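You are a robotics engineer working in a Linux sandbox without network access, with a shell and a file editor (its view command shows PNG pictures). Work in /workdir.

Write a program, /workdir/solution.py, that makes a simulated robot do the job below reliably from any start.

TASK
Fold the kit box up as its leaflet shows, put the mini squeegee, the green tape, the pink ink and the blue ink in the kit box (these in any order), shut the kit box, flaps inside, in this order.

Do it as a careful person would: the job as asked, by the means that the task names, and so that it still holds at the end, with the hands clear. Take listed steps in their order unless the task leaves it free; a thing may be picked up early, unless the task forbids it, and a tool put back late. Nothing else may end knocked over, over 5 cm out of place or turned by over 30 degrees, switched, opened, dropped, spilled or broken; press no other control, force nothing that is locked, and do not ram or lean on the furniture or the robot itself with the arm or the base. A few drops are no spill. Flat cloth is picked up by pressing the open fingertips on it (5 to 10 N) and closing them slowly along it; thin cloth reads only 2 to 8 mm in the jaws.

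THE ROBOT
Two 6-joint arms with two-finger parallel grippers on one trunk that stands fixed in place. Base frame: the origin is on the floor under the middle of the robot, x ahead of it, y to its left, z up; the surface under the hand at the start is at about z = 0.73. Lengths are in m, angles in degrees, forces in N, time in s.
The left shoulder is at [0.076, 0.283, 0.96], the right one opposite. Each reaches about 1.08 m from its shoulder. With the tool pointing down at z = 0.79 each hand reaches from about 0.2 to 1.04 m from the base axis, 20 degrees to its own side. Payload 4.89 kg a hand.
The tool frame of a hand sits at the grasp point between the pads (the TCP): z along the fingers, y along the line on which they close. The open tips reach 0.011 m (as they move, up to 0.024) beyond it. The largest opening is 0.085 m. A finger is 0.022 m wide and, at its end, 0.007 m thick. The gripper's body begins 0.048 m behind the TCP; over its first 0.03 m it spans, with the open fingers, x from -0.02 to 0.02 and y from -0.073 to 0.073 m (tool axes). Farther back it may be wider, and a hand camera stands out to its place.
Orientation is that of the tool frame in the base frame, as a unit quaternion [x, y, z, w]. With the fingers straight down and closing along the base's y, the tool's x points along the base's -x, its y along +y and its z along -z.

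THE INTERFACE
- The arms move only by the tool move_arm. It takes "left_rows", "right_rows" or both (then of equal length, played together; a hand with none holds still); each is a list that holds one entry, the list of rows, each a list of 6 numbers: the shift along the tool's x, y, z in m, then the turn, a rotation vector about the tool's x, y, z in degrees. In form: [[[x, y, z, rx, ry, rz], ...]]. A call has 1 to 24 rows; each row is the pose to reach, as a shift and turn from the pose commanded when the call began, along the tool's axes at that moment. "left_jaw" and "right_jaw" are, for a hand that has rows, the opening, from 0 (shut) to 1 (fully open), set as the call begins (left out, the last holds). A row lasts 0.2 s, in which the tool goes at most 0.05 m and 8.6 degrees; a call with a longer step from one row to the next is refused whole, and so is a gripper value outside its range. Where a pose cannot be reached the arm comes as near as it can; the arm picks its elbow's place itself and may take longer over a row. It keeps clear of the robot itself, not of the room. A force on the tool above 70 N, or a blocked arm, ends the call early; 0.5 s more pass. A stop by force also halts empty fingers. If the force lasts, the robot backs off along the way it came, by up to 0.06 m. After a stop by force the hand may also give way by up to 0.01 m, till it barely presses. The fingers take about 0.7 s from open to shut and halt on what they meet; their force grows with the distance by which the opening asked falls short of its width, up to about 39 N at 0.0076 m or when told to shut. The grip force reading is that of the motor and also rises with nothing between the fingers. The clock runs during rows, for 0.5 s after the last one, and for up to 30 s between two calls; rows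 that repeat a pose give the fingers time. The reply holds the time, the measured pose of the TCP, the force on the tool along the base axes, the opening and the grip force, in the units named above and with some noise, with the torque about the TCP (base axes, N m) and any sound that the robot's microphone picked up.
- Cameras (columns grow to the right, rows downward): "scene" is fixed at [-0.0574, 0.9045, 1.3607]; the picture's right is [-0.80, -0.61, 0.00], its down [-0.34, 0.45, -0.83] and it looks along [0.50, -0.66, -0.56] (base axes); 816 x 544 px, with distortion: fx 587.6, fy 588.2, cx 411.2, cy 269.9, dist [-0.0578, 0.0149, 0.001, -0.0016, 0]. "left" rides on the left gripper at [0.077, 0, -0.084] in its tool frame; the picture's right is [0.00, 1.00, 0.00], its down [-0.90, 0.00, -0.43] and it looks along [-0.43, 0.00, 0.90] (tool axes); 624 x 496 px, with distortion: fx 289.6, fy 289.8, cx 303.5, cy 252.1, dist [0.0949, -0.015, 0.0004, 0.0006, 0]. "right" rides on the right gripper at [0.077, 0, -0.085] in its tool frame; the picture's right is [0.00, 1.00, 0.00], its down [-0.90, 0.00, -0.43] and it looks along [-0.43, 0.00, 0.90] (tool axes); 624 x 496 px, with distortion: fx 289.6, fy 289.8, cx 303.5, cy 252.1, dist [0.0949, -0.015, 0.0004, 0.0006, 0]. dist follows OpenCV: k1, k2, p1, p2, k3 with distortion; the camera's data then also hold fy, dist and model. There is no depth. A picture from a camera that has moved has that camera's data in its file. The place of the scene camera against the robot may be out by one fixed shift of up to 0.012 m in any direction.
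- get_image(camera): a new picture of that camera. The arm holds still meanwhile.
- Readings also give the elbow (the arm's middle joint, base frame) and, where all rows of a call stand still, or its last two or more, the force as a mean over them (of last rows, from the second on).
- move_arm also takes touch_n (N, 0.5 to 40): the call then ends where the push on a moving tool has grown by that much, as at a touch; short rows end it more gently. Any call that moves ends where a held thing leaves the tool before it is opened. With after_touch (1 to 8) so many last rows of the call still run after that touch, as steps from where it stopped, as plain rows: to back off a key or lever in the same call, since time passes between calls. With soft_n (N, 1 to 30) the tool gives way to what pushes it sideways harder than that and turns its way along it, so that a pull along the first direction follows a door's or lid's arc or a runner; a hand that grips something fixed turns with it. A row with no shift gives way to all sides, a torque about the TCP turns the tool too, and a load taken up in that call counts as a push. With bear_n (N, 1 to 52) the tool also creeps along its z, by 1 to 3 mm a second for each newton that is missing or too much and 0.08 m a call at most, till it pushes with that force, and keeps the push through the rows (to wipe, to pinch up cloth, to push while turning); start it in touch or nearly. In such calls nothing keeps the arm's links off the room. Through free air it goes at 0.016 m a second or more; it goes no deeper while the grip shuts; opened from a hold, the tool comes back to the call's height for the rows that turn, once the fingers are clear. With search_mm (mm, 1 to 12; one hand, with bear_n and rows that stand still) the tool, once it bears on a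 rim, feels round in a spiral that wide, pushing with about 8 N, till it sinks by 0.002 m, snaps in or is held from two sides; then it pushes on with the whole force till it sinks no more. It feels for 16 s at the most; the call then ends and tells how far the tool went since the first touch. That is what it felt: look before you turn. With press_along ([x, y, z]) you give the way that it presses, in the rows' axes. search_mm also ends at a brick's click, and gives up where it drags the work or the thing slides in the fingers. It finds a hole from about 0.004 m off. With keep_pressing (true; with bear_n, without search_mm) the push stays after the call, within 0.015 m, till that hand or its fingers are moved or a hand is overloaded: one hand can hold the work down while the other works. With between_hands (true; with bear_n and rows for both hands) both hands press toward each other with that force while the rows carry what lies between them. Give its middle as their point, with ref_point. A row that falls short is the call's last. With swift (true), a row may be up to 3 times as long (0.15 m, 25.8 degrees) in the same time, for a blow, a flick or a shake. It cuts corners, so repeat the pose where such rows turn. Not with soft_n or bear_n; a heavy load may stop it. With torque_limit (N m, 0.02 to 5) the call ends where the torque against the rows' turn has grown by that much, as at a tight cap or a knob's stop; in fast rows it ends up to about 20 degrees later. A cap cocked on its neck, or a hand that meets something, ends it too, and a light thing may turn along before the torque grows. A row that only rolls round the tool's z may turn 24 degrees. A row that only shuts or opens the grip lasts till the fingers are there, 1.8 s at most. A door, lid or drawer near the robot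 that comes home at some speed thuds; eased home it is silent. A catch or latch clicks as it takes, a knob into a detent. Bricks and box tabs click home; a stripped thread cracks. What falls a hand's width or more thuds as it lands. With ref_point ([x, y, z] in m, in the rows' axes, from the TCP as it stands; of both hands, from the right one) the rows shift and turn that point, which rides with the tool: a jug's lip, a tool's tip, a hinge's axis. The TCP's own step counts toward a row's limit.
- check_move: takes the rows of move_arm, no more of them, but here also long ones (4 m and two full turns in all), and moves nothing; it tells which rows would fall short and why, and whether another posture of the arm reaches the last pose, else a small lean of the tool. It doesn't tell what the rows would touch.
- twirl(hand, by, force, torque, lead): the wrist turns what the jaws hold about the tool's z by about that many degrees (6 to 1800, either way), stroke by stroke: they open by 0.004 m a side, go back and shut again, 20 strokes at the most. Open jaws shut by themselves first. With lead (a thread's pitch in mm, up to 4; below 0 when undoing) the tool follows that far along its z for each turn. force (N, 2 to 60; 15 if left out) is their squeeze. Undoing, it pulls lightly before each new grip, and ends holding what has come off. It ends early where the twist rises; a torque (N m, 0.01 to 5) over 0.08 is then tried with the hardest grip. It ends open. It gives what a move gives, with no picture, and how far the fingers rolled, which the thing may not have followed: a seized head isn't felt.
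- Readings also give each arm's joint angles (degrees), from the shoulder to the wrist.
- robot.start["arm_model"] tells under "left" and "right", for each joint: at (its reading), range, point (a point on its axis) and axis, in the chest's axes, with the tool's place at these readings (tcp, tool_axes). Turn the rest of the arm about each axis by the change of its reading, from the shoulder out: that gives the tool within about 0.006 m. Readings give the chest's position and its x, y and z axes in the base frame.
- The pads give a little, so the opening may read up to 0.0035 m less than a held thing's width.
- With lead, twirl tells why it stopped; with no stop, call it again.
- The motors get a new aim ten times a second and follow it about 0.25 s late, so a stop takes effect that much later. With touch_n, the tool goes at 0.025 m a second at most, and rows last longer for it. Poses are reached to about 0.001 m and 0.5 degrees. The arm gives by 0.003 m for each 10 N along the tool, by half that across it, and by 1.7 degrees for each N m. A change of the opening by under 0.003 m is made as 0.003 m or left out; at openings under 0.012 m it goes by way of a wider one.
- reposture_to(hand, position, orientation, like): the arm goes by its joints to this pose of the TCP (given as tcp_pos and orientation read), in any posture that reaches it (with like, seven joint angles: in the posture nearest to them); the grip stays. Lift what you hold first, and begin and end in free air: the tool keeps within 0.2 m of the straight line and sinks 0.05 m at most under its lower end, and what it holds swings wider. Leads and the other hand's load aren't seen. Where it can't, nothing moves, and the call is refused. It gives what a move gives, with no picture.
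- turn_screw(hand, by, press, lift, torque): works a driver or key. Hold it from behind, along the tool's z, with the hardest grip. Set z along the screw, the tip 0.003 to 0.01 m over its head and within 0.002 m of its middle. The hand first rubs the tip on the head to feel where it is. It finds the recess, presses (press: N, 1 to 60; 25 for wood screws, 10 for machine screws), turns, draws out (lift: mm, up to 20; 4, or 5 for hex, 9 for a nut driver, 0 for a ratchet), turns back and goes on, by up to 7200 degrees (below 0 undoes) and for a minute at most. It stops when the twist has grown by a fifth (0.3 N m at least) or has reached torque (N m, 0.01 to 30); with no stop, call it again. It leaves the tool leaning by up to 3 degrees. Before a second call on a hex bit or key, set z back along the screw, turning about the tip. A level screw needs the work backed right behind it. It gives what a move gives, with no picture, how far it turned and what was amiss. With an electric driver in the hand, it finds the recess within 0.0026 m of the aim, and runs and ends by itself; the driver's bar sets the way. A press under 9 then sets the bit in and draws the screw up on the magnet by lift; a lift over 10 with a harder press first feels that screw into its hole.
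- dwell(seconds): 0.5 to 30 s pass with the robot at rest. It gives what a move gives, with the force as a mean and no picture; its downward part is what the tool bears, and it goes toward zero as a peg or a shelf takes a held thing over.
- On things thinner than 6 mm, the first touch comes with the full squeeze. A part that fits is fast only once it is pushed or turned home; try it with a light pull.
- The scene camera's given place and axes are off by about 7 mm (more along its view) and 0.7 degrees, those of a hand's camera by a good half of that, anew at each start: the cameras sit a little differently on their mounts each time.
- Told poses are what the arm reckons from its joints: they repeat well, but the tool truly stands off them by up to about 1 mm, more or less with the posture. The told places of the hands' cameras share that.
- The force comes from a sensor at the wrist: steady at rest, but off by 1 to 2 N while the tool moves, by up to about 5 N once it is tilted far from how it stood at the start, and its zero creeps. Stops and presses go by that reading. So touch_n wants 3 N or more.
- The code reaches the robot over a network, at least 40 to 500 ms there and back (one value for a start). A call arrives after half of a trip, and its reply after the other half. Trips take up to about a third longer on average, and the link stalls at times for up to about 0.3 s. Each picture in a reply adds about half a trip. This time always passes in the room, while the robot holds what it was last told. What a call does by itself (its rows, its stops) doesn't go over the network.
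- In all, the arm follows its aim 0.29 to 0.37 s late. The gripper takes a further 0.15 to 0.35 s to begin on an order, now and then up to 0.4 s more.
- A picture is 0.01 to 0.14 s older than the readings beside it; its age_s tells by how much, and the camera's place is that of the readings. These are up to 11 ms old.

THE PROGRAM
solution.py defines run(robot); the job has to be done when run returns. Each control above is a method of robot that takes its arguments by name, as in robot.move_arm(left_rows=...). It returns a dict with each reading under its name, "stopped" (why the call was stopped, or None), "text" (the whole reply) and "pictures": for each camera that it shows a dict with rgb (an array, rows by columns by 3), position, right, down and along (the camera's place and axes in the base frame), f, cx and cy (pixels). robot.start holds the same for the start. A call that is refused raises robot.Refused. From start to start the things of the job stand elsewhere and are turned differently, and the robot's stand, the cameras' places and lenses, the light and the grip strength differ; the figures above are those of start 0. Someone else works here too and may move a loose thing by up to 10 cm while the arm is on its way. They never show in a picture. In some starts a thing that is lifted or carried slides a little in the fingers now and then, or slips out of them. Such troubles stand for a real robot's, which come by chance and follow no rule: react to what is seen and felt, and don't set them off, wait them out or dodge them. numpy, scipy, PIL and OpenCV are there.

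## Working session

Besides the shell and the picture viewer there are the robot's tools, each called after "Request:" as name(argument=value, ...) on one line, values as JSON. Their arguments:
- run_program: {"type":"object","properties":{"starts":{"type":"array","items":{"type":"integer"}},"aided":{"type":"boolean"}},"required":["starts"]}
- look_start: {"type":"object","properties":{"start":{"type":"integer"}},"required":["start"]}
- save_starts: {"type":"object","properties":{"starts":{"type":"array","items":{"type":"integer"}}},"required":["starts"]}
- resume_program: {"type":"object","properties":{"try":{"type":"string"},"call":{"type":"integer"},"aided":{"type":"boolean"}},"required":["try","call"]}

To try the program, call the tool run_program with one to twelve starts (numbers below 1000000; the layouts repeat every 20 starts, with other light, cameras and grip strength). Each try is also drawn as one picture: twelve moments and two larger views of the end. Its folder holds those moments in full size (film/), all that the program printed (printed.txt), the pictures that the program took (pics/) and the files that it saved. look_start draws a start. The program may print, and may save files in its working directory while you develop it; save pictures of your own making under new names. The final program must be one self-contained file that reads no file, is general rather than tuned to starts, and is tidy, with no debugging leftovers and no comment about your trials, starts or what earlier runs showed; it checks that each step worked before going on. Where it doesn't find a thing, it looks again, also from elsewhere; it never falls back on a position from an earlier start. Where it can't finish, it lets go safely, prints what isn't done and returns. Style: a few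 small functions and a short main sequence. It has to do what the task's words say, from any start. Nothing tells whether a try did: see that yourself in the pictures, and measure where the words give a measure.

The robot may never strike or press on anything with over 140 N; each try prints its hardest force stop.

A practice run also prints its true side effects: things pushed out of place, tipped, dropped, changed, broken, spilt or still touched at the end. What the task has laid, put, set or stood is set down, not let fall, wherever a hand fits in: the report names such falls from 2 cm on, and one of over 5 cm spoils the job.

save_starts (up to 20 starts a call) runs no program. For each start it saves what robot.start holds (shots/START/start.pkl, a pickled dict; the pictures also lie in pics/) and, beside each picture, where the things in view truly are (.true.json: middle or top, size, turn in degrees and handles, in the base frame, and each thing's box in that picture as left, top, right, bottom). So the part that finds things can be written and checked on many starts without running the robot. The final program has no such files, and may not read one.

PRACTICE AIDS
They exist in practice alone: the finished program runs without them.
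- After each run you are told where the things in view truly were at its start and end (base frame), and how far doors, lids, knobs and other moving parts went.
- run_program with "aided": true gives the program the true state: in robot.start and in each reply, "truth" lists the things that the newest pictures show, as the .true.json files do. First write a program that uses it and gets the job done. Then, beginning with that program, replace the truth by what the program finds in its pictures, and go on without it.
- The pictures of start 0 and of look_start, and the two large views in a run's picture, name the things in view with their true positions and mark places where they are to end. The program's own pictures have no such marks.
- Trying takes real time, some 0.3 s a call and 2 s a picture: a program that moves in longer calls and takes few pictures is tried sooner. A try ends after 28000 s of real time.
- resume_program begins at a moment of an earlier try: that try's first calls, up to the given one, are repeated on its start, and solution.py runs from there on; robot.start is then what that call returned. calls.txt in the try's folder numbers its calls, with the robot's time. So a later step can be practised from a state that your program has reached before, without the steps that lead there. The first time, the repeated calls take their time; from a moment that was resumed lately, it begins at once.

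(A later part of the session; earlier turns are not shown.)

Request:
run_program(starts=[240,241,242,243,244,245,246,247,248,249])

```text
start 240: the program ran to its end; ended at 809 s after 369 calls; force stops 0; side effects: none; picture: runs/104_start240/film.png
truly, at the start (base frame, m): kit box middle [0.509, 0.303, 0.731], turned 7.0 degrees; mini squeegee middle [0.4, 0.052, 0.739], turned 3.0 degrees; kit box inside top [0.509, 0.305, 0.733], turned 7.0 degrees; green tape middle [0.333, -0.276, 0.739], turned -151.0 degrees; pink ink middle [0.477, -0.145, 0.744], turned 95.0 degrees; blue ink middle [0.64, -0.037, 0.744], turned 37.0 degrees; box leaflet middle [0.789, 0.256, 0.863], turned -94.0 degrees; kit box right back ear middle [0.604, 0.431, 0.731], turned to 0.0 degrees (shut 90.0, open 0.0); kit box right side middle [0.619, 0.317, 0.731], turned to 0.0 degrees (shut 90.0, open 0.0); letter i block middle [0.555, -0.3, 0.742], turned -110.0 degrees; kit box back wall middle [0.495, 0.418, 0.731], turned to -0.0 degrees (shut 90.0, open 0.0); kit box right lid wing middle [0.58, 0.543, 0.731], turned to 0.0 degrees (shut 90.0, open 0.0); kit box lid middle [0.481, 0.527, 0.731], turned to 0.0 degrees (shut 90.0, open 0.0); kit box right front ear middle [0.634, 0.2, 0.731], turned to -0.0 degrees (shut 90.0, open 0.0); letter p block middle [0.445, -0.305, 0.742], turned -78.0 degrees; kit box front wall middle [0.524, 0.188, 0.731], turned to -0.0 degrees (shut 90.0, open 0.0)
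truly, at the end (base frame, m): kit box middle [0.399, 0.027, 0.731], turned 0.0 degrees; mini squeegee middle [0.423, 0.002, 0.742], turned 90.0 degrees; kit box inside top [0.399, 0.029, 0.733], turned 0.0 degrees; green tape middle [0.377, 0.074, 0.742], turned -122.0 degrees; pink ink middle [0.44, 0.074, 0.747], turned 125.0 degrees; kit box lid middle [0.399, 0.034, 0.777], turned to 94.2 degrees (shut 90.0, open 0.0); kit box wall top middle [0.398, -0.062, 0.78], turned to 85.7 degrees (shut 90.0, open 0.0); kit box left lid wing middle [0.318, 0.032, 0.758], turned to 93.0 degrees (shut 90.0, open 0.0); kit box back wall middle [0.399, 0.12, 0.756], turned to 87.5 degrees (shut 90.0, open 0.0); kit box left side middle [0.313, 0.028, 0.756], turned to 91.2 degrees (shut 90.0, open 0.0); kit box right lid wing middle [0.481, 0.031, 0.758], turned to 90.0 degrees (shut 90.0, open 0.0); kit box left back ear middle [0.34, 0.116, 0.755], turned to 89.5 degrees (shut 90.0, open 0.0); kit box right side middle [0.485, 0.026, 0.756], turned to 90.2 degrees (shut 90.0, open 0.0); kit box right back ear middle [0.459, 0.115, 0.755], turned to 89.4 degrees (shut 90.0, open 0.0); kit box inner wall middle [0.398, -0.058, 0.756], turned to 93.8 degrees (shut 90.0, open 0.0); kit box lid flap middle [0.398, -0.053, 0.755], turned to 85.1 degrees (shut 90.0, open 0.0)
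truly, parts that move: kit box right back ear turns from 90 (shut) to 0 (open) degrees: 0 at the start, -14.4 to 163.7 on the way, 89.4 at the end; kit box right side turns from 90 (shut) to 0 (open) degrees: 0 at the start, 0 to 141.4 on the way, 90.2 at the end; kit box back wall turns from 90 (shut) to 0 (open) degrees: -0 at the start, -2.5 to 87.5 on the way, 87.5 at the end; kit box right lid wing turns from 90 (shut) to 0 (open) degrees: 0 at the start, 0 to 159.4 on the way, 90 at the end; kit box lid turns from 90 (shut) to 0 (open) degrees: 0 at the start, -1.5 to 94.3 on the way, 94.2 at the end; kit box right front ear turns from 90 (shut) to 0 (open) degrees: -0 at the start, -14.4 to 157.4 on the way, 89.6 at the end; kit box front wall turns from 90 (shut) to 0 (open) degrees: -0 at the start, -0.1 to 91.1 on the way, 89.4 at the end; kit box left back ear turns from 90 (shut) to 0 (open) degrees: 0 at the start, -13.6 to 161.1 on the way, 89.5 at the end
The kit box is folded, packed and shut.

start 241: the program ran to its end; ended at 757 s after 381 calls; force stops 0; side effects: none; picture: runs/104_start241/film.png
truly, at the start (base frame, m): kit box middle [0.319, 0.099, 0.731], turned -1.0 degrees; mini squeegee middle [0.568, -0.101, 0.739], turned 3.0 degrees; kit box inside top [0.319, 0.101, 0.733], turned -1.0 degrees; green tape middle [0.467, -0.246, 0.739], turned -12.0 degrees; pink ink middle [0.385, -0.263, 0.744], turned -50.0 degrees; blue ink middle [0.348, -0.146, 0.744], turned -158.0 degrees; letter i block middle [0.505, -0.35, 0.742], turned -110.0 degrees; box leaflet middle [0.683, 0.252, 0.863], turned -87.0 degrees; kit box right side middle [0.43, 0.098, 0.731], turned to 0.0 degrees (shut 90.0, open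 0.0); letter p block middle [0.395, -0.355, 0.742], turned -78.0 degrees; kit box right back ear middle [0.431, 0.213, 0.731], turned to 0.0 degrees (shut 90.0, open 0.0); kit box right front ear middle [0.428, -0.02, 0.731], turned to -0.0 degrees (shut 90.0, open 0.0); kit box right lid wing middle [0.423, 0.327, 0.731], turned to 0.0 degrees (shut 90.0, open 0.0); kit box back wall middle [0.321, 0.215, 0.731], turned to -0.0 degrees (shut 90.0, open 0.0); kit box front wall middle [0.317, -0.017, 0.731], turned to -0.0 degrees (shut 90.0, open 0.0); type leaflet middle [0.714, -0.61, 0.863], turned -90.0 degrees
truly, at the end (base frame, m): kit box middle [0.398, 0.028, 0.731], turned -1.0 degrees; mini squeegee middle [0.421, 0.003, 0.742], turned 90.0 degrees; kit box inside top [0.398, 0.03, 0.733], turned -1.0 degrees; green tape middle [0.375, 0.075, 0.742], turned 1.0 degrees; pink ink middle [0.438, 0.075, 0.747], turned -24.0 degrees; blue ink middle [0.357, 0.002, 0.747], turned -144.0 degrees; kit box lid middle [0.398, 0.035, 0.776], turned to 94.6 degrees (shut 90.0, open 0.0); kit box wall top middle [0.397, -0.06, 0.78], turned to 84.7 degrees (shut 90.0, open 0.0); kit box left lid wing middle [0.317, 0.034, 0.757], turned to 93.1 degrees (shut 90.0, open 0.0); kit box back wall middle [0.399, 0.121, 0.756], turned to 87.5 degrees (shut 90.0, open 0.0); kit box left side middle [0.311, 0.029, 0.756], turned to 90.1 degrees (shut 90.0, open 0.0); kit box left back ear middle [0.339, 0.117, 0.755], turned to 89.4 degrees (shut 90.0, open 0.0); kit box right lid wing middle [0.48, 0.032, 0.757], turned to 90.1 degrees (shut 90.0, open 0.0); kit box right back ear middle [0.458, 0.116, 0.756], turned to 89.4 degrees (shut 90.0, open 0.0); kit box right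 side middle [0.484, 0.027, 0.756], turned to 89.8 degrees (shut 90.0, open 0.0); kit box inner wall middle [0.397, -0.057, 0.756], turned to 94.7 degrees (shut 90.0, open 0.0)
truly, parts that move: kit box right side turns from 90 (shut) to 0 (open) degrees: 0 at the start, 0 to 140.3 on the way, 89.8 at the end; kit box right back ear turns from 90 (shut) to 0 (open) degrees: 0 at the start, -12 to 161.4 on the way, 89.4 at the end; kit box right front ear turns from 90 (shut) to 0 (open) degrees: -0 at the start, -12 to 157.8 on the way, 89.6 at the end; kit box right lid wing turns from 90 (shut) to 0 (open) degrees: 0 at the start, 0 to 158.4 on the way, 90.1 at the end; kit box back wall turns from 90 (shut) to 0 (open) degrees: -0 at the start, -2 to 87.5 on the way, 87.5 at the end; kit box front wall turns from 90 (shut) to 0 (open) degrees: -0 at the start, -0.1 to 91.4 on the way, 89.4 at the end; kit box lid flap turns from 90 (shut) to 0 (open) degrees: 0 at the start, -0.2 to 109 on the way, 84.8 at the end; kit box lid turns from 90 (shut) to 0 (open) degrees: 0 at the start, -1.4 to 94.7 on the way, 94.6 at the end
The kit box is folded, packed and shut.

start 242: the program ran to its end; ended at 907 s after 377 calls; force stops 0; side effects: none; picture: runs/104_start242/film.png
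truly, at the start (base frame, m): kit box middle [0.511, 0.113, 0.731], turned -7.0 degrees; mini squeegee middle [0.566, -0.229, 0.739], turned -43.0 degrees; kit box inside top [0.511, 0.114, 0.733], turned -7.0 degrees; green tape middle [0.467, -0.24, 0.739], turned -103.0 degrees; pink ink middle [0.553, -0.32, 0.744], turned -2.0 degrees; blue ink middle [0.384, -0.219, 0.744], turned -11.0 degrees; letter i block middle [0.605, -0.45, 0.742], turned -110.0 degrees; letter p block middle [0.495, -0.455, 0.742], turned -78.0 degrees; leaf block middle [0.395, -0.56, 0.742], turned -10.0 degrees; kit box right side middle [0.62, 0.099, 0.731], turned to 0.0 degrees (shut 90.0, open 0.0); kit box front wall middle [0.496, -0.002, 0.731], turned to -0.0 degrees (shut 90.0, open 0.0); kit box right front ear middle [0.606, -0.018, 0.731], turned to -0.0 degrees (shut 90.0, open 0.0); kit box wall top middle [0.493, -0.029, 0.731], turned to -0.0 degrees (shut 90.0, open 0.0); kit box inner wall middle [0.49, -0.056, 0.731], turned to 0.0 degrees (shut 90.0, open 0.0); box leaflet middle [0.827, 0.088, 0.863], turned -77.0 degrees; kit box left side middle [0.401, 0.126, 0.731], turned to 0.0 degrees (shut 90.0, open 0.0)
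truly, at the end (base frame, m): kit box middle [0.397, 0.028, 0.731], turned -1.0 degrees; mini squeegee middle [0.421, 0.005, 0.742], turned -91.0 degrees; kit box inside top [0.397, 0.03, 0.733], turned -1.0 degrees; green tape middle [0.373, 0.075, 0.742], turned -74.0 degrees; blue ink middle [0.36, 0.002, 0.747], turned 18.0 degrees; kit box lid middle [0.397, 0.035, 0.777], turned to 93.8 degrees (shut 90.0, open 0.0); kit box wall top middle [0.396, -0.06, 0.78], turned to 85.0 degrees (shut 90.0, open 0.0); kit box left lid wing middle [0.316, 0.033, 0.759], turned to 94.1 degrees (shut 90.0, open 0.0); kit box back wall middle [0.398, 0.121, 0.756], turned to 87.5 degrees (shut 90.0, open 0.0); kit box left side middle [0.311, 0.029, 0.756], turned to 91.2 degrees (shut 90.0, open 0.0); kit box right lid wing middle [0.479, 0.032, 0.759], turned to 90.1 degrees (shut 90.0, open 0.0); kit box left back ear middle [0.339, 0.117, 0.755], turned to 89.5 degrees (shut 90.0, open 0.0); kit box right side middle [0.483, 0.027, 0.756], turned to 91.2 degrees (shut 90.0, open 0.0); kit box lid flap middle [0.396, -0.052, 0.756], turned to 85.2 degrees (shut 90.0, open 0.0); kit box right back ear middle [0.457, 0.116, 0.755], turned to 89.8 degrees (shut 90.0, open 0.0); kit box inner wall middle [0.396, -0.057, 0.756], turned to 94.7 degrees (shut 90.0, open 0.0)
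truly, parts that move: kit box right side turns from 90 (shut) to 0 (open) degrees: 0 at the start, 0 to 141.3 on the way, 91.2 at the end; kit box front wall turns from 90 (shut) to 0 (open) degrees: -0 at the start, -0.1 to 91.1 on the way, 89.5 at the end; kit box right front ear turns from 90 (shut) to 0 (open) degrees: -0 at the start, -14.1 to 157 on the way, 89.6 at the end; kit box wall top turns from 90 (shut) to 0 (open) degrees: -0 at the start, -0 to 91 on the way, 85 at the end; kit box inner wall turns from 90 (shut) to 0 (open) degrees: 0 at the start, 0 to 146.3 on the way, 94.7 at the end; kit box left side turns from 90 (shut) to 0 (open) degrees: 0 at the start, -0.7 to 141.9 on the way, 91.2 at the end; kit box left front ear turns from 90 (shut) to 0 (open) degrees: -0 at the start, -16 to 157.8 on the way, 89.6 at the end; kit box lid flap turns from 90 (shut) to 0 (open) degrees: 0 at the start, 0 to 106.5 on the way, 85.2 at the end
The kit box is folded, packed and shut.

start 243: the program ran to its end; ended at 942 s after 387 calls; force stops 0; side effects: none; picture: runs/104_start243/film.png
truly, at the start (base frame, m): kit box middle [0.437, 0.188, 0.731], turned -19.0 degrees; mini squeegee middle [0.564, -0.048, 0.739], turned 64.0 degrees; kit box inside top [0.437, 0.19, 0.733], turned -19.0 degrees; green tape middle [0.438, -0.178, 0.739], turned 157.0 degrees; pink ink middle [0.269, -0.033, 0.744], turned 142.0 degrees; blue ink middle [0.276, -0.203, 0.744], turned -75.0 degrees; kit box right lid wing middle [0.607, 0.372, 0.731], turned to 0.0 degrees (shut 90.0, open 0.0); kit box right back ear middle [0.579, 0.261, 0.731], turned to 0.0 degrees (shut 90.0, open 0.0); kit box lid middle [0.511, 0.402, 0.731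], turned to 0.0 degrees (shut 90.0, open 0.0); kit box back wall middle [0.475, 0.297, 0.731], turned to -0.0 degrees (shut 90.0, open 0.0); box leaflet middle [0.745, 0.13, 0.863], turned -87.0 degrees; letter i block middle [0.505, -0.35, 0.742], turned -110.0 degrees; kit box right side middle [0.541, 0.152, 0.731], turned to 0.0 degrees (shut 90.0, open 0.0); kit box lid flap middle [0.545, 0.502, 0.731], turned to 0.0 degrees (shut 90.0, open 0.0); kit box left lid wing middle [0.417, 0.438, 0.731], turned to 0.0 degrees (shut 90.0, open 0.0); kit box left back ear middle [0.37, 0.333, 0.731], turned to 0.0 degrees (shut 90.0, open 0.0)
truly, at the end (base frame, m): kit box middle [0.397, 0.027, 0.731], turned 0.0 degrees; mini squeegee middle [0.421, 0.003, 0.742], turned 90.0 degrees; kit box inside top [0.397, 0.028, 0.733], turned 0.0 degrees; green tape middle [0.372, 0.074, 0.742], turned -173.0 degrees; pink ink middle [0.439, 0.073, 0.747], turned 171.0 degrees; blue ink middle [0.356, 0.001, 0.747], turned -45.0 degrees; kit box lid middle [0.397, 0.034, 0.776], turned to 94.4 degrees (shut 90.0, open 0.0); kit box wall top middle [0.397, -0.062, 0.78], turned to 86.4 degrees (shut 90.0, open 0.0); kit box left lid wing middle [0.316, 0.031, 0.758], turned to 93.4 degrees (shut 90.0, open 0.0); kit box back wall middle [0.397, 0.119, 0.756], turned to 87.6 degrees (shut 90.0, open 0.0); kit box left side middle [0.311, 0.027, 0.756], turned to 89.6 degrees (shut 90.0, open 0.0); kit box left back ear middle [0.337, 0.115, 0.756], turned to 90.7 degrees (shut 90.0, open 0.0); kit box right lid wing middle [0.479, 0.031, 0.758], turned to 90.5 degrees (shut 90.0, open 0.0); kit box right side middle [0.483, 0.027, 0.756], turned to 90.9 degrees (shut 90.0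, open 0.0); kit box right back ear middle [0.456, 0.115, 0.755], turned to 90.8 degrees (shut 90.0, open 0.0); kit box inner wall middle [0.397, -0.058, 0.756], turned to 93.3 degrees (shut 90.0, open 0.0)
truly, parts that move: kit box right lid wing turns from 90 (shut) to 0 (open) degrees: 0 at the start, 0 to 160.3 on the way, 90.5 at the end; kit box right back ear turns from 90 (shut) to 0 (open) degrees: 0 at the start, -14.3 to 163.4 on the way, 90.8 at the end; kit box lid turns from 90 (shut) to 0 (open) degrees: 0 at the start, -1.3 to 94.5 on the way, 94.4 at the end; kit box back wall turns from 90 (shut) to 0 (open) degrees: -0 at the start, -2.1 to 87.6 on the way, 87.6 at the end; kit box right side turns from 90 (shut) to 0 (open) degrees: 0 at the start, 0 to 141.4 on the way, 90.9 at the end; kit box lid flap turns from 90 (shut) to 0 (open) degrees: 0 at the start, 0 to 108.7 on the way, 84.6 at the end; kit box left lid wing turns from 90 (shut) to 0 (open) degrees: 0 at the start, 0 to 158.8 on the way, 93.4 at the end; kit box left back ear turns from 90 (shut) to 0 (open) degrees: 0 at the start, -14.1 to 160.9 on the way, 90.7 at the end
The kit box is folded, packed and shut.

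start 244: the program ran to its end; ended at 778 s after 400 calls; force stops 0; side effects: none; picture: runs/104_start244/film.png
truly, at the start (base frame, m): kit box middle [0.348, 0.256, 0.731], turned -15.0 degrees; mini squeegee middle [0.532, -0.14, 0.739], turned 151.0 degrees; kit box inside top [0.348, 0.257, 0.733], turned -15.0 degrees; green tape middle [0.368, -0.152, 0.739], turned -158.0 degrees; pink ink middle [0.325, -0.046, 0.744], turned -28.0 degrees; blue ink middle [0.443, -0.026, 0.744], turned 99.0 degrees; box leaflet middle [0.673, 0.261, 0.863], turned -93.0 degrees; letter i block middle [0.505, -0.3, 0.742], turned -110.0 degrees; kit box right back ear middle [0.483, 0.339, 0.731], turned to 0.0 degrees (shut 90.0, open 0.0); kit box right lid wing middle [0.503, 0.452, 0.731], turned to 0.0 degrees (shut 90.0, open 0.0); kit box right side middle [0.455, 0.228, 0.731], turned to 0.0 degrees (shut 90.0, open 0.0); type leaflet middle [0.714, -0.56, 0.863], turned -90.0 degrees; letter p block middle [0.395, -0.305, 0.742], turned -78.0 degrees; kit box lid middle [0.405, 0.474, 0.731], turned to 0.0 degrees (shut 90.0, open 0.0); kit box back wall middle [0.377, 0.368, 0.731], turned to -0.0 degrees (shut 90.0, open 0.0); kit box lid flap middle [0.431, 0.577, 0.731], turned to 0.0 degrees (shut 90.0, open 0.0)
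truly, at the end (base frame, m): kit box middle [0.399, 0.026, 0.731], turned -1.0 degrees; mini squeegee middle [0.423, 0.003, 0.742], turned -91.0 degrees; kit box inside top [0.399, 0.028, 0.733], turned -1.0 degrees; green tape middle [0.375, 0.073, 0.742], turned -129.0 degrees; pink ink middle [0.442, 0.074, 0.747], turned 2.0 degrees; blue ink middle [0.357, 0.001, 0.747], turned 101.0 degrees; kit box lid middle [0.399, 0.034, 0.777], turned to 94.2 degrees (shut 90.0, open 0.0); kit box wall top middle [0.398, -0.062, 0.78], turned to 84.5 degrees (shut 90.0, open 0.0); kit box left lid wing middle [0.318, 0.032, 0.758], turned to 92.9 degrees (shut 90.0, open 0.0); kit box back wall middle [0.399, 0.119, 0.756], turned to 87.5 degrees (shut 90.0, open 0.0); kit box left side middle [0.312, 0.027, 0.756], turned to 90.7 degrees (shut 90.0, open 0.0); kit box left back ear middle [0.34, 0.115, 0.755], turned to 89.5 degrees (shut 90.0, open 0.0); kit box right lid wing middle [0.481, 0.03, 0.758], turned to 90.1 degrees (shut 90.0, open 0.0); kit box right side middle [0.485, 0.026, 0.756], turned to 91.2 degrees (shut 90.0, open 0.0); kit box right back ear middle [0.458, 0.114, 0.755], turned to 89.7 degrees (shut 90.0, open 0.0); kit box lid flap middle [0.398, -0.054, 0.755], turned to 85.3 degrees (shut 90.0, open 0.0)
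truly, parts that move: kit box right back ear turns from 90 (shut) to 0 (open) degrees: 0 at the start, -15.9 to 164.2 on the way, 89.7 at the end; kit box right lid wing turns from 90 (shut) to 0 (open) degrees: 0 at the start, 0 to 160.5 on the way, 90.1 at the end; kit box right side turns from 90 (shut) to 0 (open) degrees: 0 at the start, 0 to 141.8 on the way, 91.2 at the end; kit box lid turns from 90 (shut) to 0 (open) degrees: 0 at the start, -1.3 to 94.2 on the way, 94.2 at the end; kit box back wall turns from 90 (shut) to 0 (open) degrees: -0 at the start, -1.6 to 87.5 on the way, 87.5 at the end; kit box lid flap turns from 90 (shut) to 0 (open) degrees: 0 at the start, 0 to 107.3 on the way, 85.3 at the end; kit box left lid wing turns from 90 (shut) to 0 (open) degrees: 0 at the start, 0 to 159.1 on the way, 92.9 at the end; kit box left back ear turns from 90 (shut) to 0 (open) degrees: 0 at the start, -13.2 to 161.6 on the way, 89.5 at the end
The kit box is folded, packed and shut.

start 245: the program ran to its end; ended at 785 s after 369 calls; force stops 0; side effects: none; picture: runs/104_start245/film.png
truly, at the start (base frame, m): kit box middle [0.399, 0.189, 0.731], turned 13.0 degrees; mini squeegee middle [0.629, -0.044, 0.739], turned 59.0 degrees; kit box inside top [0.398, 0.191, 0.733], turned 13.0 degrees; green tape middle [0.413, -0.08, 0.739], turned -153.0 degrees; pink ink middle [0.545, -0.213, 0.744], turned 178.0 degrees; blue ink middle [0.408, -0.182, 0.744], turned -2.0 degrees; box leaflet middle [0.784, 0.273, 0.863], turned -103.0 degrees; letter i block middle [0.555, -0.3, 0.742], turned -110.0 degrees; kit box right side middle [0.507, 0.214, 0.731], turned to 0.0 degrees (shut 90.0, open 0.0); type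 leaflet middle [0.764, -0.56, 0.863], turned -90.0 degrees; letter p block middle [0.445, -0.305, 0.742], turned -78.0 degrees; kit box right back ear middle [0.48, 0.327, 0.731], turned to 0.0 degrees (shut 90.0, open 0.0); kit box right front ear middle [0.533, 0.1, 0.731], turned to -0.0 degrees (shut 90.0, open 0.0); kit box right lid wing middle [0.445, 0.436, 0.731], turned to 0.0 degrees (shut 90.0, open 0.0); leaf block middle [0.345, -0.41, 0.742], turned -10.0 degrees; kit box back wall middle [0.373, 0.302, 0.731], turned to -0.0 degrees (shut 90.0, open 0.0)
truly, at the end (base frame, m): kit box middle [0.398, 0.03, 0.731], turned -1.0 degrees; mini squeegee middle [0.423, 0.006, 0.742], turned 89.0 degrees; kit box inside top [0.398, 0.031, 0.733], turned -1.0 degrees; green tape middle [0.376, 0.076, 0.742], turned -125.0 degrees; pink ink middle [0.44, 0.074, 0.747], turned -107.0 degrees; blue ink middle [0.359, 0.005, 0.747], turned 12.0 degrees; kit box lid middle [0.398, 0.037, 0.777], turned to 94.4 degrees (shut 90.0, open 0.0); kit box wall top middle [0.397, -0.059, 0.78], turned to 86.0 degrees (shut 90.0, open 0.0); kit box left lid wing middle [0.317, 0.035, 0.758], turned to 93.4 degrees (shut 90.0, open 0.0); kit box back wall middle [0.399, 0.122, 0.756], turned to 87.5 degrees (shut 90.0, open 0.0); kit box left side middle [0.312, 0.031, 0.756], turned to 91.2 degrees (shut 90.0, open 0.0); kit box right lid wing middle [0.48, 0.033, 0.758], turned to 89.7 degrees (shut 90.0, open 0.0); kit box left back ear middle [0.34, 0.119, 0.755], turned to 89.5 degrees (shut 90.0, open 0.0); kit box right side middle [0.485, 0.028, 0.756], turned to 90.0 degrees (shut 90.0, open 0.0); kit box right back ear middle [0.459, 0.117, 0.755], turned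 to 89.4 degrees (shut 90.0, open 0.0); kit box inner wall middle [0.397, -0.055, 0.756], turned to 93.4 degrees (shut 90.0, open 0.0)
truly, parts that move: kit box right side turns from 90 (shut) to 0 (open) degrees: 0 at the start, 0 to 140.7 on the way, 90 at the end; kit box right back ear turns from 90 (shut) to 0 (open) degrees: 0 at the start, -12.8 to 163.3 on the way, 89.4 at the end; kit box right front ear turns from 90 (shut) to 0 (open) degrees: -0 at the start, -12.8 to 159.3 on the way, 89.6 at the end; kit box right lid wing turns from 90 (shut) to 0 (open) degrees: 0 at the start, 0 to 158.5 on the way, 89.7 at the end; kit box back wall turns from 90 (shut) to 0 (open) degrees: -0 at the start, -2.1 to 87.5 on the way, 87.5 at the end; kit box lid flap turns from 90 (shut) to 0 (open) degrees: 0 at the start, 0 to 107.2 on the way, 85.1 at the end; kit box lid turns from 90 (shut) to 0 (open) degrees: 0 at the start, -1.4 to 94.4 on the way, 94.4 at the end; kit box left lid wing turns from 90 (shut) to 0 (open) degrees: 0 at the start, 0 to 160.1 on the way, 93.4 at the end
The kit box is folded, packed and shut.

start 246: the program ran to its end; ended at 759 s after 385 calls; force stops 0; side effects: none; picture: runs/104_start246/film.png
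truly, at the start (base frame, m): kit box middle [0.483, 0.152, 0.731], turned -12.0 degrees; mini squeegee middle [0.351, -0.18, 0.739], turned 89.0 degrees; kit box inside top [0.483, 0.153, 0.733], turned -12.0 degrees; green tape middle [0.308, -0.063, 0.739], turned -10.0 degrees; pink ink middle [0.57, -0.193, 0.744], turned -43.0 degrees; blue ink middle [0.384, -0.081, 0.744], turned -11.0 degrees; kit box right side middle [0.591, 0.129, 0.731], turned to 0.0 degrees (shut 90.0, open 0.0); letter i block middle [0.555, -0.35, 0.742], turned -110.0 degrees; kit box right back ear middle [0.615, 0.242, 0.731], turned to 0.0 degrees (shut 90.0, open 0.0); kit box back wall middle [0.507, 0.265, 0.731], turned to -0.0 degrees (shut 90.0, open 0.0); kit box right front ear middle [0.567, 0.014, 0.731], turned to -0.0 degrees (shut 90.0, open 0.0); kit box front wall middle [0.459, 0.038, 0.731], turned to -0.0 degrees (shut 90.0, open 0.0); box leaflet middle [0.806, 0.105, 0.863], turned -93.0 degrees; kit box wall top middle [0.453, 0.012, 0.731], turned to -0.0 degrees (shut 90.0, open 0.0); kit box left side middle [0.375, 0.174, 0.731], turned to 0.0 degrees (shut 90.0, open 0.0); kit box inner wall middle [0.448, -0.015, 0.731], turned to 0.0 degrees (shut 90.0, open 0.0)
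truly, at the end (base frame, m): kit box middle [0.398, 0.025, 0.731], turned -1.0 degrees; mini squeegee middle [0.42, 0.001, 0.742], turned 89.0 degrees; kit box inside top [0.398, 0.027, 0.733], turned -1.0 degrees; pink ink middle [0.436, 0.072, 0.747], turned 31.0 degrees; kit box lid middle [0.398, 0.032, 0.776], turned to 94.6 degrees (shut 90.0, open 0.0); kit box wall top middle [0.396, -0.063, 0.78], turned to 86.2 degrees (shut 90.0, open 0.0); kit box left lid wing middle [0.316, 0.031, 0.757], turned to 92.0 degrees (shut 90.0, open 0.0); kit box back wall middle [0.399, 0.118, 0.756], turned to 87.5 degrees (shut 90.0, open 0.0); kit box left side middle [0.311, 0.026, 0.756], turned to 90.4 degrees (shut 90.0, open 0.0); kit box left back ear middle [0.34, 0.114, 0.755], turned to 89.5 degrees (shut 90.0, open 0.0); kit box right lid wing middle [0.48, 0.028, 0.757], turned to 90.2 degrees (shut 90.0, open 0.0); kit box right side middle [0.484, 0.024, 0.756], turned to 91.0 degrees (shut 90.0, open 0.0); kit box right back ear middle [0.458, 0.112, 0.755], turned to 89.9 degrees (shut 90.0, open 0.0); kit box inner wall middle [0.396, -0.06, 0.756], turned to 93.7 degrees (shut 90.0, open 0.0); kit box lid flap middle [0.396, -0.055, 0.753], turned to 84.2 degrees (shut 90.0, open 0.0); kit box front wall middle [0.396, -0.067, 0.756], turned to 89.5 degrees (shut 90.0, open 0.0)
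truly, parts that move: kit box right side turns from 90 (shut) to 0 (open) degrees: 0 at the start, 0 to 141.1 on the way, 91 at the end; kit box right back ear turns from 90 (shut) to 0 (open) degrees: 0 at the start, -13.7 to 163.5 on the way, 89.9 at the end; kit box back wall turns from 90 (shut) to 0 (open) degrees: -0 at the start, -2.1 to 87.5 on the way, 87.5 at the end; kit box right front ear turns from 90 (shut) to 0 (open) degrees: -0 at the start, -13.8 to 157.2 on the way, 89.6 at the end; kit box front wall turns from 90 (shut) to 0 (open) degrees: -0 at the start, -0.1 to 91 on the way, 89.5 at the end; kit box wall top turns from 90 (shut) to 0 (open) degrees: -0 at the start, -0 to 92.4 on the way, 86.2 at the end; kit box left side turns from 90 (shut) to 0 (open) degrees: 0 at the start, 0 to 139.8 on the way, 90.4 at the end; kit box inner wall turns from 90 (shut) to 0 (open) degrees: 0 at the start, 0 to 149 on the way, 93.7 at the end
The kit box is folded, packed and shut.

start 247: the program ran to its end; ended at 872 s after 385 calls; force stops 0; side effects: none; picture: runs/104_start247/film.png
truly, at the start (base frame, m): kit box middle [0.388, 0.269, 0.731], turned 16.0 degrees; mini squeegee middle [0.646, 0.089, 0.739], turned 174.0 degrees; kit box inside top [0.388, 0.27, 0.733], turned 16.0 degrees; green tape middle [0.589, -0.101, 0.739], turned -109.0 degrees; pink ink middle [0.389, -0.011, 0.744], turned 143.0 degrees; blue ink middle [0.353, -0.14, 0.744], turned 52.0 degrees; letter i block middle [0.555, -0.25, 0.742], turned -110.0 degrees; kit box right back ear middle [0.464, 0.409, 0.731], turned to 0.0 degrees (shut 90.0, open 0.0); kit box right side middle [0.495, 0.298, 0.731], turned to 0.0 degrees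 (shut 90.0, open 0.0); box leaflet middle [0.714, 0.391, 0.863], turned -87.0 degrees; kit box back wall middle [0.357, 0.38, 0.731], turned to -0.0 degrees (shut 90.0, open 0.0); letter p block middle [0.445, -0.255, 0.742], turned -78.0 degrees; kit box right lid wing middle [0.424, 0.517, 0.731], turned to 0.0 degrees (shut 90.0, open 0.0); kit box right front ear middle [0.526, 0.185, 0.731], turned to -0.0 degrees (shut 90.0, open 0.0); kit box lid middle [0.328, 0.487, 0.731], turned to 0.0 degrees (shut 90.0, open 0.0); kit box front wall middle [0.419, 0.157, 0.731], turned to -0.0 degrees (shut 90.0, open 0.0)
truly, at the end (base frame, m): kit box middle [0.399, 0.024, 0.731], turned 0.0 degrees; mini squeegee middle [0.422, -0.001, 0.742], turned -90.0 degrees; kit box inside top [0.399, 0.026, 0.733], turned 0.0 degrees; green tape middle [0.375, 0.071, 0.742], turned -109.0 degrees; pink ink middle [0.442, 0.071, 0.747], turned 172.0 degrees; blue ink middle [0.357, -0.001, 0.747], turned 82.0 degrees; kit box lid middle [0.399, 0.031, 0.776], turned to 94.4 degrees (shut 90.0, open 0.0); kit box wall top middle [0.399, -0.064, 0.78], turned to 86.2 degrees (shut 90.0, open 0.0); kit box left lid wing middle [0.318, 0.029, 0.758], turned to 93.5 degrees (shut 90.0, open 0.0); kit box back wall middle [0.399, 0.117, 0.756], turned to 87.7 degrees (shut 90.0, open 0.0); kit box left side middle [0.312, 0.025, 0.756], turned to 90.8 degrees (shut 90.0, open 0.0); kit box left back ear middle [0.339, 0.112, 0.755], turned to 91.4 degrees (shut 90.0, open 0.0); kit box right lid wing middle [0.48, 0.029, 0.757], turned to 90.3 degrees (shut 90.0, open 0.0); kit box right side middle [0.485, 0.024, 0.756], turned to 90.9 degrees (shut 90.0, open 0.0); kit box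 right back ear middle [0.458, 0.112, 0.755], turned to 91.2 degrees (shut 90.0, open 0.0); kit box inner wall middle [0.399, -0.061, 0.756], turned to 93.7 degrees (shut 90.0, open 0.0)
truly, parts that move: kit box right back ear turns from 90 (shut) to 0 (open) degrees: 0 at the start, -13.8 to 162.7 on the way, 91.2 at the end; kit box right side turns from 90 (shut) to 0 (open) degrees: 0 at the start, 0 to 141.2 on the way, 90.9 at the end; kit box back wall turns from 90 (shut) to 0 (open) degrees: -0 at the start, -2.2 to 87.7 on the way, 87.7 at the end; kit box right lid wing turns from 90 (shut) to 0 (open) degrees: 0 at the start, 0 to 160.8 on the way, 90.3 at the end; kit box right front ear turns from 90 (shut) to 0 (open) degrees: -0 at the start, -13.8 to 157.7 on the way, 89.6 at the end; kit box lid turns from 90 (shut) to 0 (open) degrees: 0 at the start, -1.4 to 94.4 on the way, 94.4 at the end; kit box front wall turns from 90 (shut) to 0 (open) degrees: -0 at the start, -0.1 to 91.4 on the way, 89.5 at the end; kit box lid flap turns from 90 (shut) to 0 (open) degrees: 0 at the start, 0 to 110.8 on the way, 84.4 at the end
The kit box is folded, packed and shut.

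start 248: the program ran to its end; ended at 895 s after 369 calls; force stops 0; side effects: none; picture: runs/104_start248/film.png
truly, at the start (base frame, m): kit box middle [0.406, 0.046, 0.731], turned 1.0 degrees; mini squeegee middle [0.58, -0.188, 0.739], turned 145.0 degrees; kit box inside top [0.406, 0.048, 0.733], turned 1.0 degrees; green tape middle [0.316, -0.204, 0.739], turned -81.0 degrees; pink ink middle [0.404, -0.224, 0.744], turned 80.0 degrees; blue ink middle [0.243, -0.025, 0.744], turned -103.0 degrees; box leaflet middle [0.724, 0.136, 0.863], turned -85.0 degrees; kit box right side middle [0.517, 0.049, 0.731], turned to 0.0 degrees (shut 90.0, open 0.0); kit box right back ear middle [0.515, 0.164, 0.731], turned to 0.0 degrees (shut 90.0, open 0.0); kit box right front ear middle [0.519, -0.069, 0.731], turned to -0.0 degrees (shut 90.0, open 0.0); letter i block middle [0.505, -0.4, 0.742], turned -110.0 degrees; kit box back wall middle [0.404, 0.162, 0.731], turned to -0.0 degrees (shut 90.0, open 0.0); letter p block middle [0.395, -0.405, 0.742], turned -78.0 degrees; kit box front wall middle [0.409, -0.069, 0.731], turned to -0.0 degrees (shut 90.0, open 0.0); kit box wall top middle [0.409, -0.097, 0.731], turned to -0.0 degrees (shut 90.0, open 0.0); kit box right lid wing middle [0.503, 0.278, 0.731], turned to 0.0 degrees (shut 90.0, open 0.0)
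truly, at the end (base frame, m): kit box middle [0.398, 0.028, 0.731], turned 0.0 degrees; mini squeegee middle [0.423, 0.005, 0.742], turned 90.0 degrees; kit box inside top [0.398, 0.029, 0.733], turned 0.0 degrees; green tape middle [0.373, 0.076, 0.742], turned -51.0 degrees; pink ink middle [0.439, 0.074, 0.747], turned 95.0 degrees; blue ink middle [0.357, 0.003, 0.747], turned -59.0 degrees; kit box lid middle [0.398, 0.035, 0.777], turned to 94.3 degrees (shut 90.0, open 0.0); kit box wall top middle [0.397, -0.061, 0.78], turned to 84.7 degrees (shut 90.0, open 0.0); kit box left lid wing middle [0.317, 0.033, 0.758], turned to 94.2 degrees (shut 90.0, open 0.0); kit box back wall middle [0.399, 0.12, 0.756], turned to 87.6 degrees (shut 90.0, open 0.0); kit box left side middle [0.312, 0.028, 0.756], turned to 91.0 degrees (shut 90.0, open 0.0); kit box left back ear middle [0.339, 0.116, 0.755], turned to 91.1 degrees (shut 90.0, open 0.0); kit box right lid wing middle [0.48, 0.031, 0.758], turned to 90.3 degrees (shut 90.0, open 0.0); kit box right side middle [0.484, 0.027, 0.756], turned to 90.3 degrees (shut 90.0, open 0.0); kit box right back ear middle [0.458, 0.115, 0.755], turned to 90.6 degrees (shut 90.0, open 0.0); kit box inner wall middle [0.397, -0.057, 0.756], turned to 95.2 degrees (shut 90.0, open 0.0)
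truly, parts that move: kit box right side turns from 90 (shut) to 0 (open) degrees: 0 at the start, 0 to 140.6 on the way, 90.3 at the end; kit box right back ear turns from 90 (shut) to 0 (open) degrees: 0 at the start, -12.7 to 163.7 on the way, 90.6 at the end; kit box right front ear turns from 90 (shut) to 0 (open) degrees: -0 at the start, -12.7 to 157.7 on the way, 89.6 at the end; kit box back wall turns from 90 (shut) to 0 (open) degrees: -0 at the start, -1.6 to 87.6 on the way, 87.6 at the end; kit box front wall turns from 90 (shut) to 0 (open) degrees: -0 at the start, -0.1 to 90.9 on the way, 89.5 at the end; kit box wall top turns from 90 (shut) to 0 (open) degrees: -0 at the start, -0 to 90.6 on the way, 84.7 at the end; kit box right lid wing turns from 90 (shut) to 0 (open) degrees: 0 at the start, 0 to 159.1 on the way, 90.3 at the end; kit box lid flap turns from 90 (shut) to 0 (open) degrees: 0 at the start, 0 to 110.3 on the way, 84.6 at the end
The kit box is folded, packed and shut.

start 249: the program ran to its end; ended at 901 s after 449 calls; force stops 0; side effects: none; picture: runs/104_start249/film.png
truly, at the start (base frame, m): kit box middle [0.474, 0.107, 0.731], turned -29.0 degrees; mini squeegee middle [0.585, -0.179, 0.739], turned -146.0 degrees; kit box inside top [0.474, 0.109, 0.733], turned -29.0 degrees; green tape middle [0.414, -0.168, 0.739], turned 115.0 degrees; pink ink middle [0.607, -0.353, 0.744], turned -147.0 degrees; blue ink middle [0.435, -0.333, 0.744], turned 115.0 degrees; box leaflet middle [0.84, 0.039, 0.863], turned -94.0 degrees; kit box right side middle [0.571, 0.055, 0.731], turned to 0.0 degrees (shut 90.0, open 0.0); kit box right back ear middle [0.626, 0.156, 0.731], turned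 to 0.0 degrees (shut 90.0, open 0.0); letter p block middle [0.495, -0.455, 0.742], turned -78.0 degrees; letter i block middle [0.605, -0.45, 0.742], turned -110.0 degrees; kit box right front ear middle [0.515, -0.049, 0.731], turned to -0.0 degrees (shut 90.0, open 0.0); kit box back wall middle [0.529, 0.209, 0.731], turned to -0.0 degrees (shut 90.0, open 0.0); kit box right lid wing middle [0.672, 0.261, 0.731], turned to 0.0 degrees (shut 90.0, open 0.0); leaf block middle [0.395, -0.56, 0.742], turned -10.0 degrees; kit box front wall middle [0.418, 0.006, 0.731], turned to -0.0 degrees (shut 90.0, open 0.0)
truly, at the end (base frame, m): kit box middle [0.399, 0.023, 0.731], turned 1.0 degrees; mini squeegee middle [0.423, -0.001, 0.742], turned -89.0 degrees; kit box inside top [0.399, 0.025, 0.733], turned 1.0 degrees; green tape middle [0.373, 0.071, 0.742], turned 145.0 degrees; pink ink middle [0.438, 0.071, 0.747], turned -117.0 degrees; blue ink middle [0.359, -0.003, 0.747], turned 146.0 degrees; kit box wall top middle [0.4, -0.065, 0.78], turned to 86.3 degrees (shut 90.0, open 0.0); kit box left side middle [0.313, 0.023, 0.756], turned to 91.2 degrees (shut 90.0, open 0.0); kit box left back ear middle [0.339, 0.109, 0.755], turned to 94.3 degrees (shut 90.0, open 0.0); kit box right back ear middle [0.458, 0.11, 0.756], turned to 94.5 degrees (shut 90.0, open 0.0); kit box right side middle [0.485, 0.024, 0.756], turned to 89.6 degrees (shut 90.0, open 0.0); kit box inner wall middle [0.4, -0.061, 0.756], turned to 92.9 degrees (shut 90.0, open 0.0); kit box front wall middle [0.4, -0.068, 0.756], turned to 89.4 degrees (shut 90.0, open 0.0); kit box left front ear middle [0.343, -0.066, 0.755], turned to 89.6 degrees (shut 90.0, open 0.0); kit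 box right front ear middle [0.457, -0.064, 0.756], turned to 89.6 degrees (shut 90.0, open 0.0); kit box back wall middle [0.398, 0.139, 0.731], turned to -0.0 degrees (shut 90.0, open 0.0)
truly, parts that move: kit box right side turns from 90 (shut) to 0 (open) degrees: 0 at the start, 0 to 141.5 on the way, 89.6 at the end; kit box right back ear turns from 90 (shut) to 0 (open) degrees: 0 at the start, -14.5 to 163.3 on the way, 94.5 at the end; kit box right front ear turns from 90 (shut) to 0 (open) degrees: -0 at the start, -14.5 to 157.7 on the way, 89.6 at the end; kit box back wall turns from 90 (shut) to 0 (open) degrees: -0 at the start, -1.7 to 0.3 on the way, -0 at the end; kit box right lid wing turns from 90 (shut) to 0 (open) degrees: 0 at the start, 0 to 160.3 on the way, 93.7 at the end; kit box front wall turns from 90 (shut) to 0 (open) degrees: -0 at the start, -0.1 to 91.2 on the way, 89.4 at the end; kit box left lid wing turns from 90 (shut) to 0 (open) degrees: 0 at the start, 0 to 160.6 on the way, 94 at the end; kit box lid flap turns from 90 (shut) to 0 (open) degrees: 0 at the start, 0 to 0.3 on the way, 0.3 at the end
Could not shut the box: the lid is not down
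Could not shut the box: the lid is not down
Could not shut the box: the lid is not down
Not done: shut the box
```

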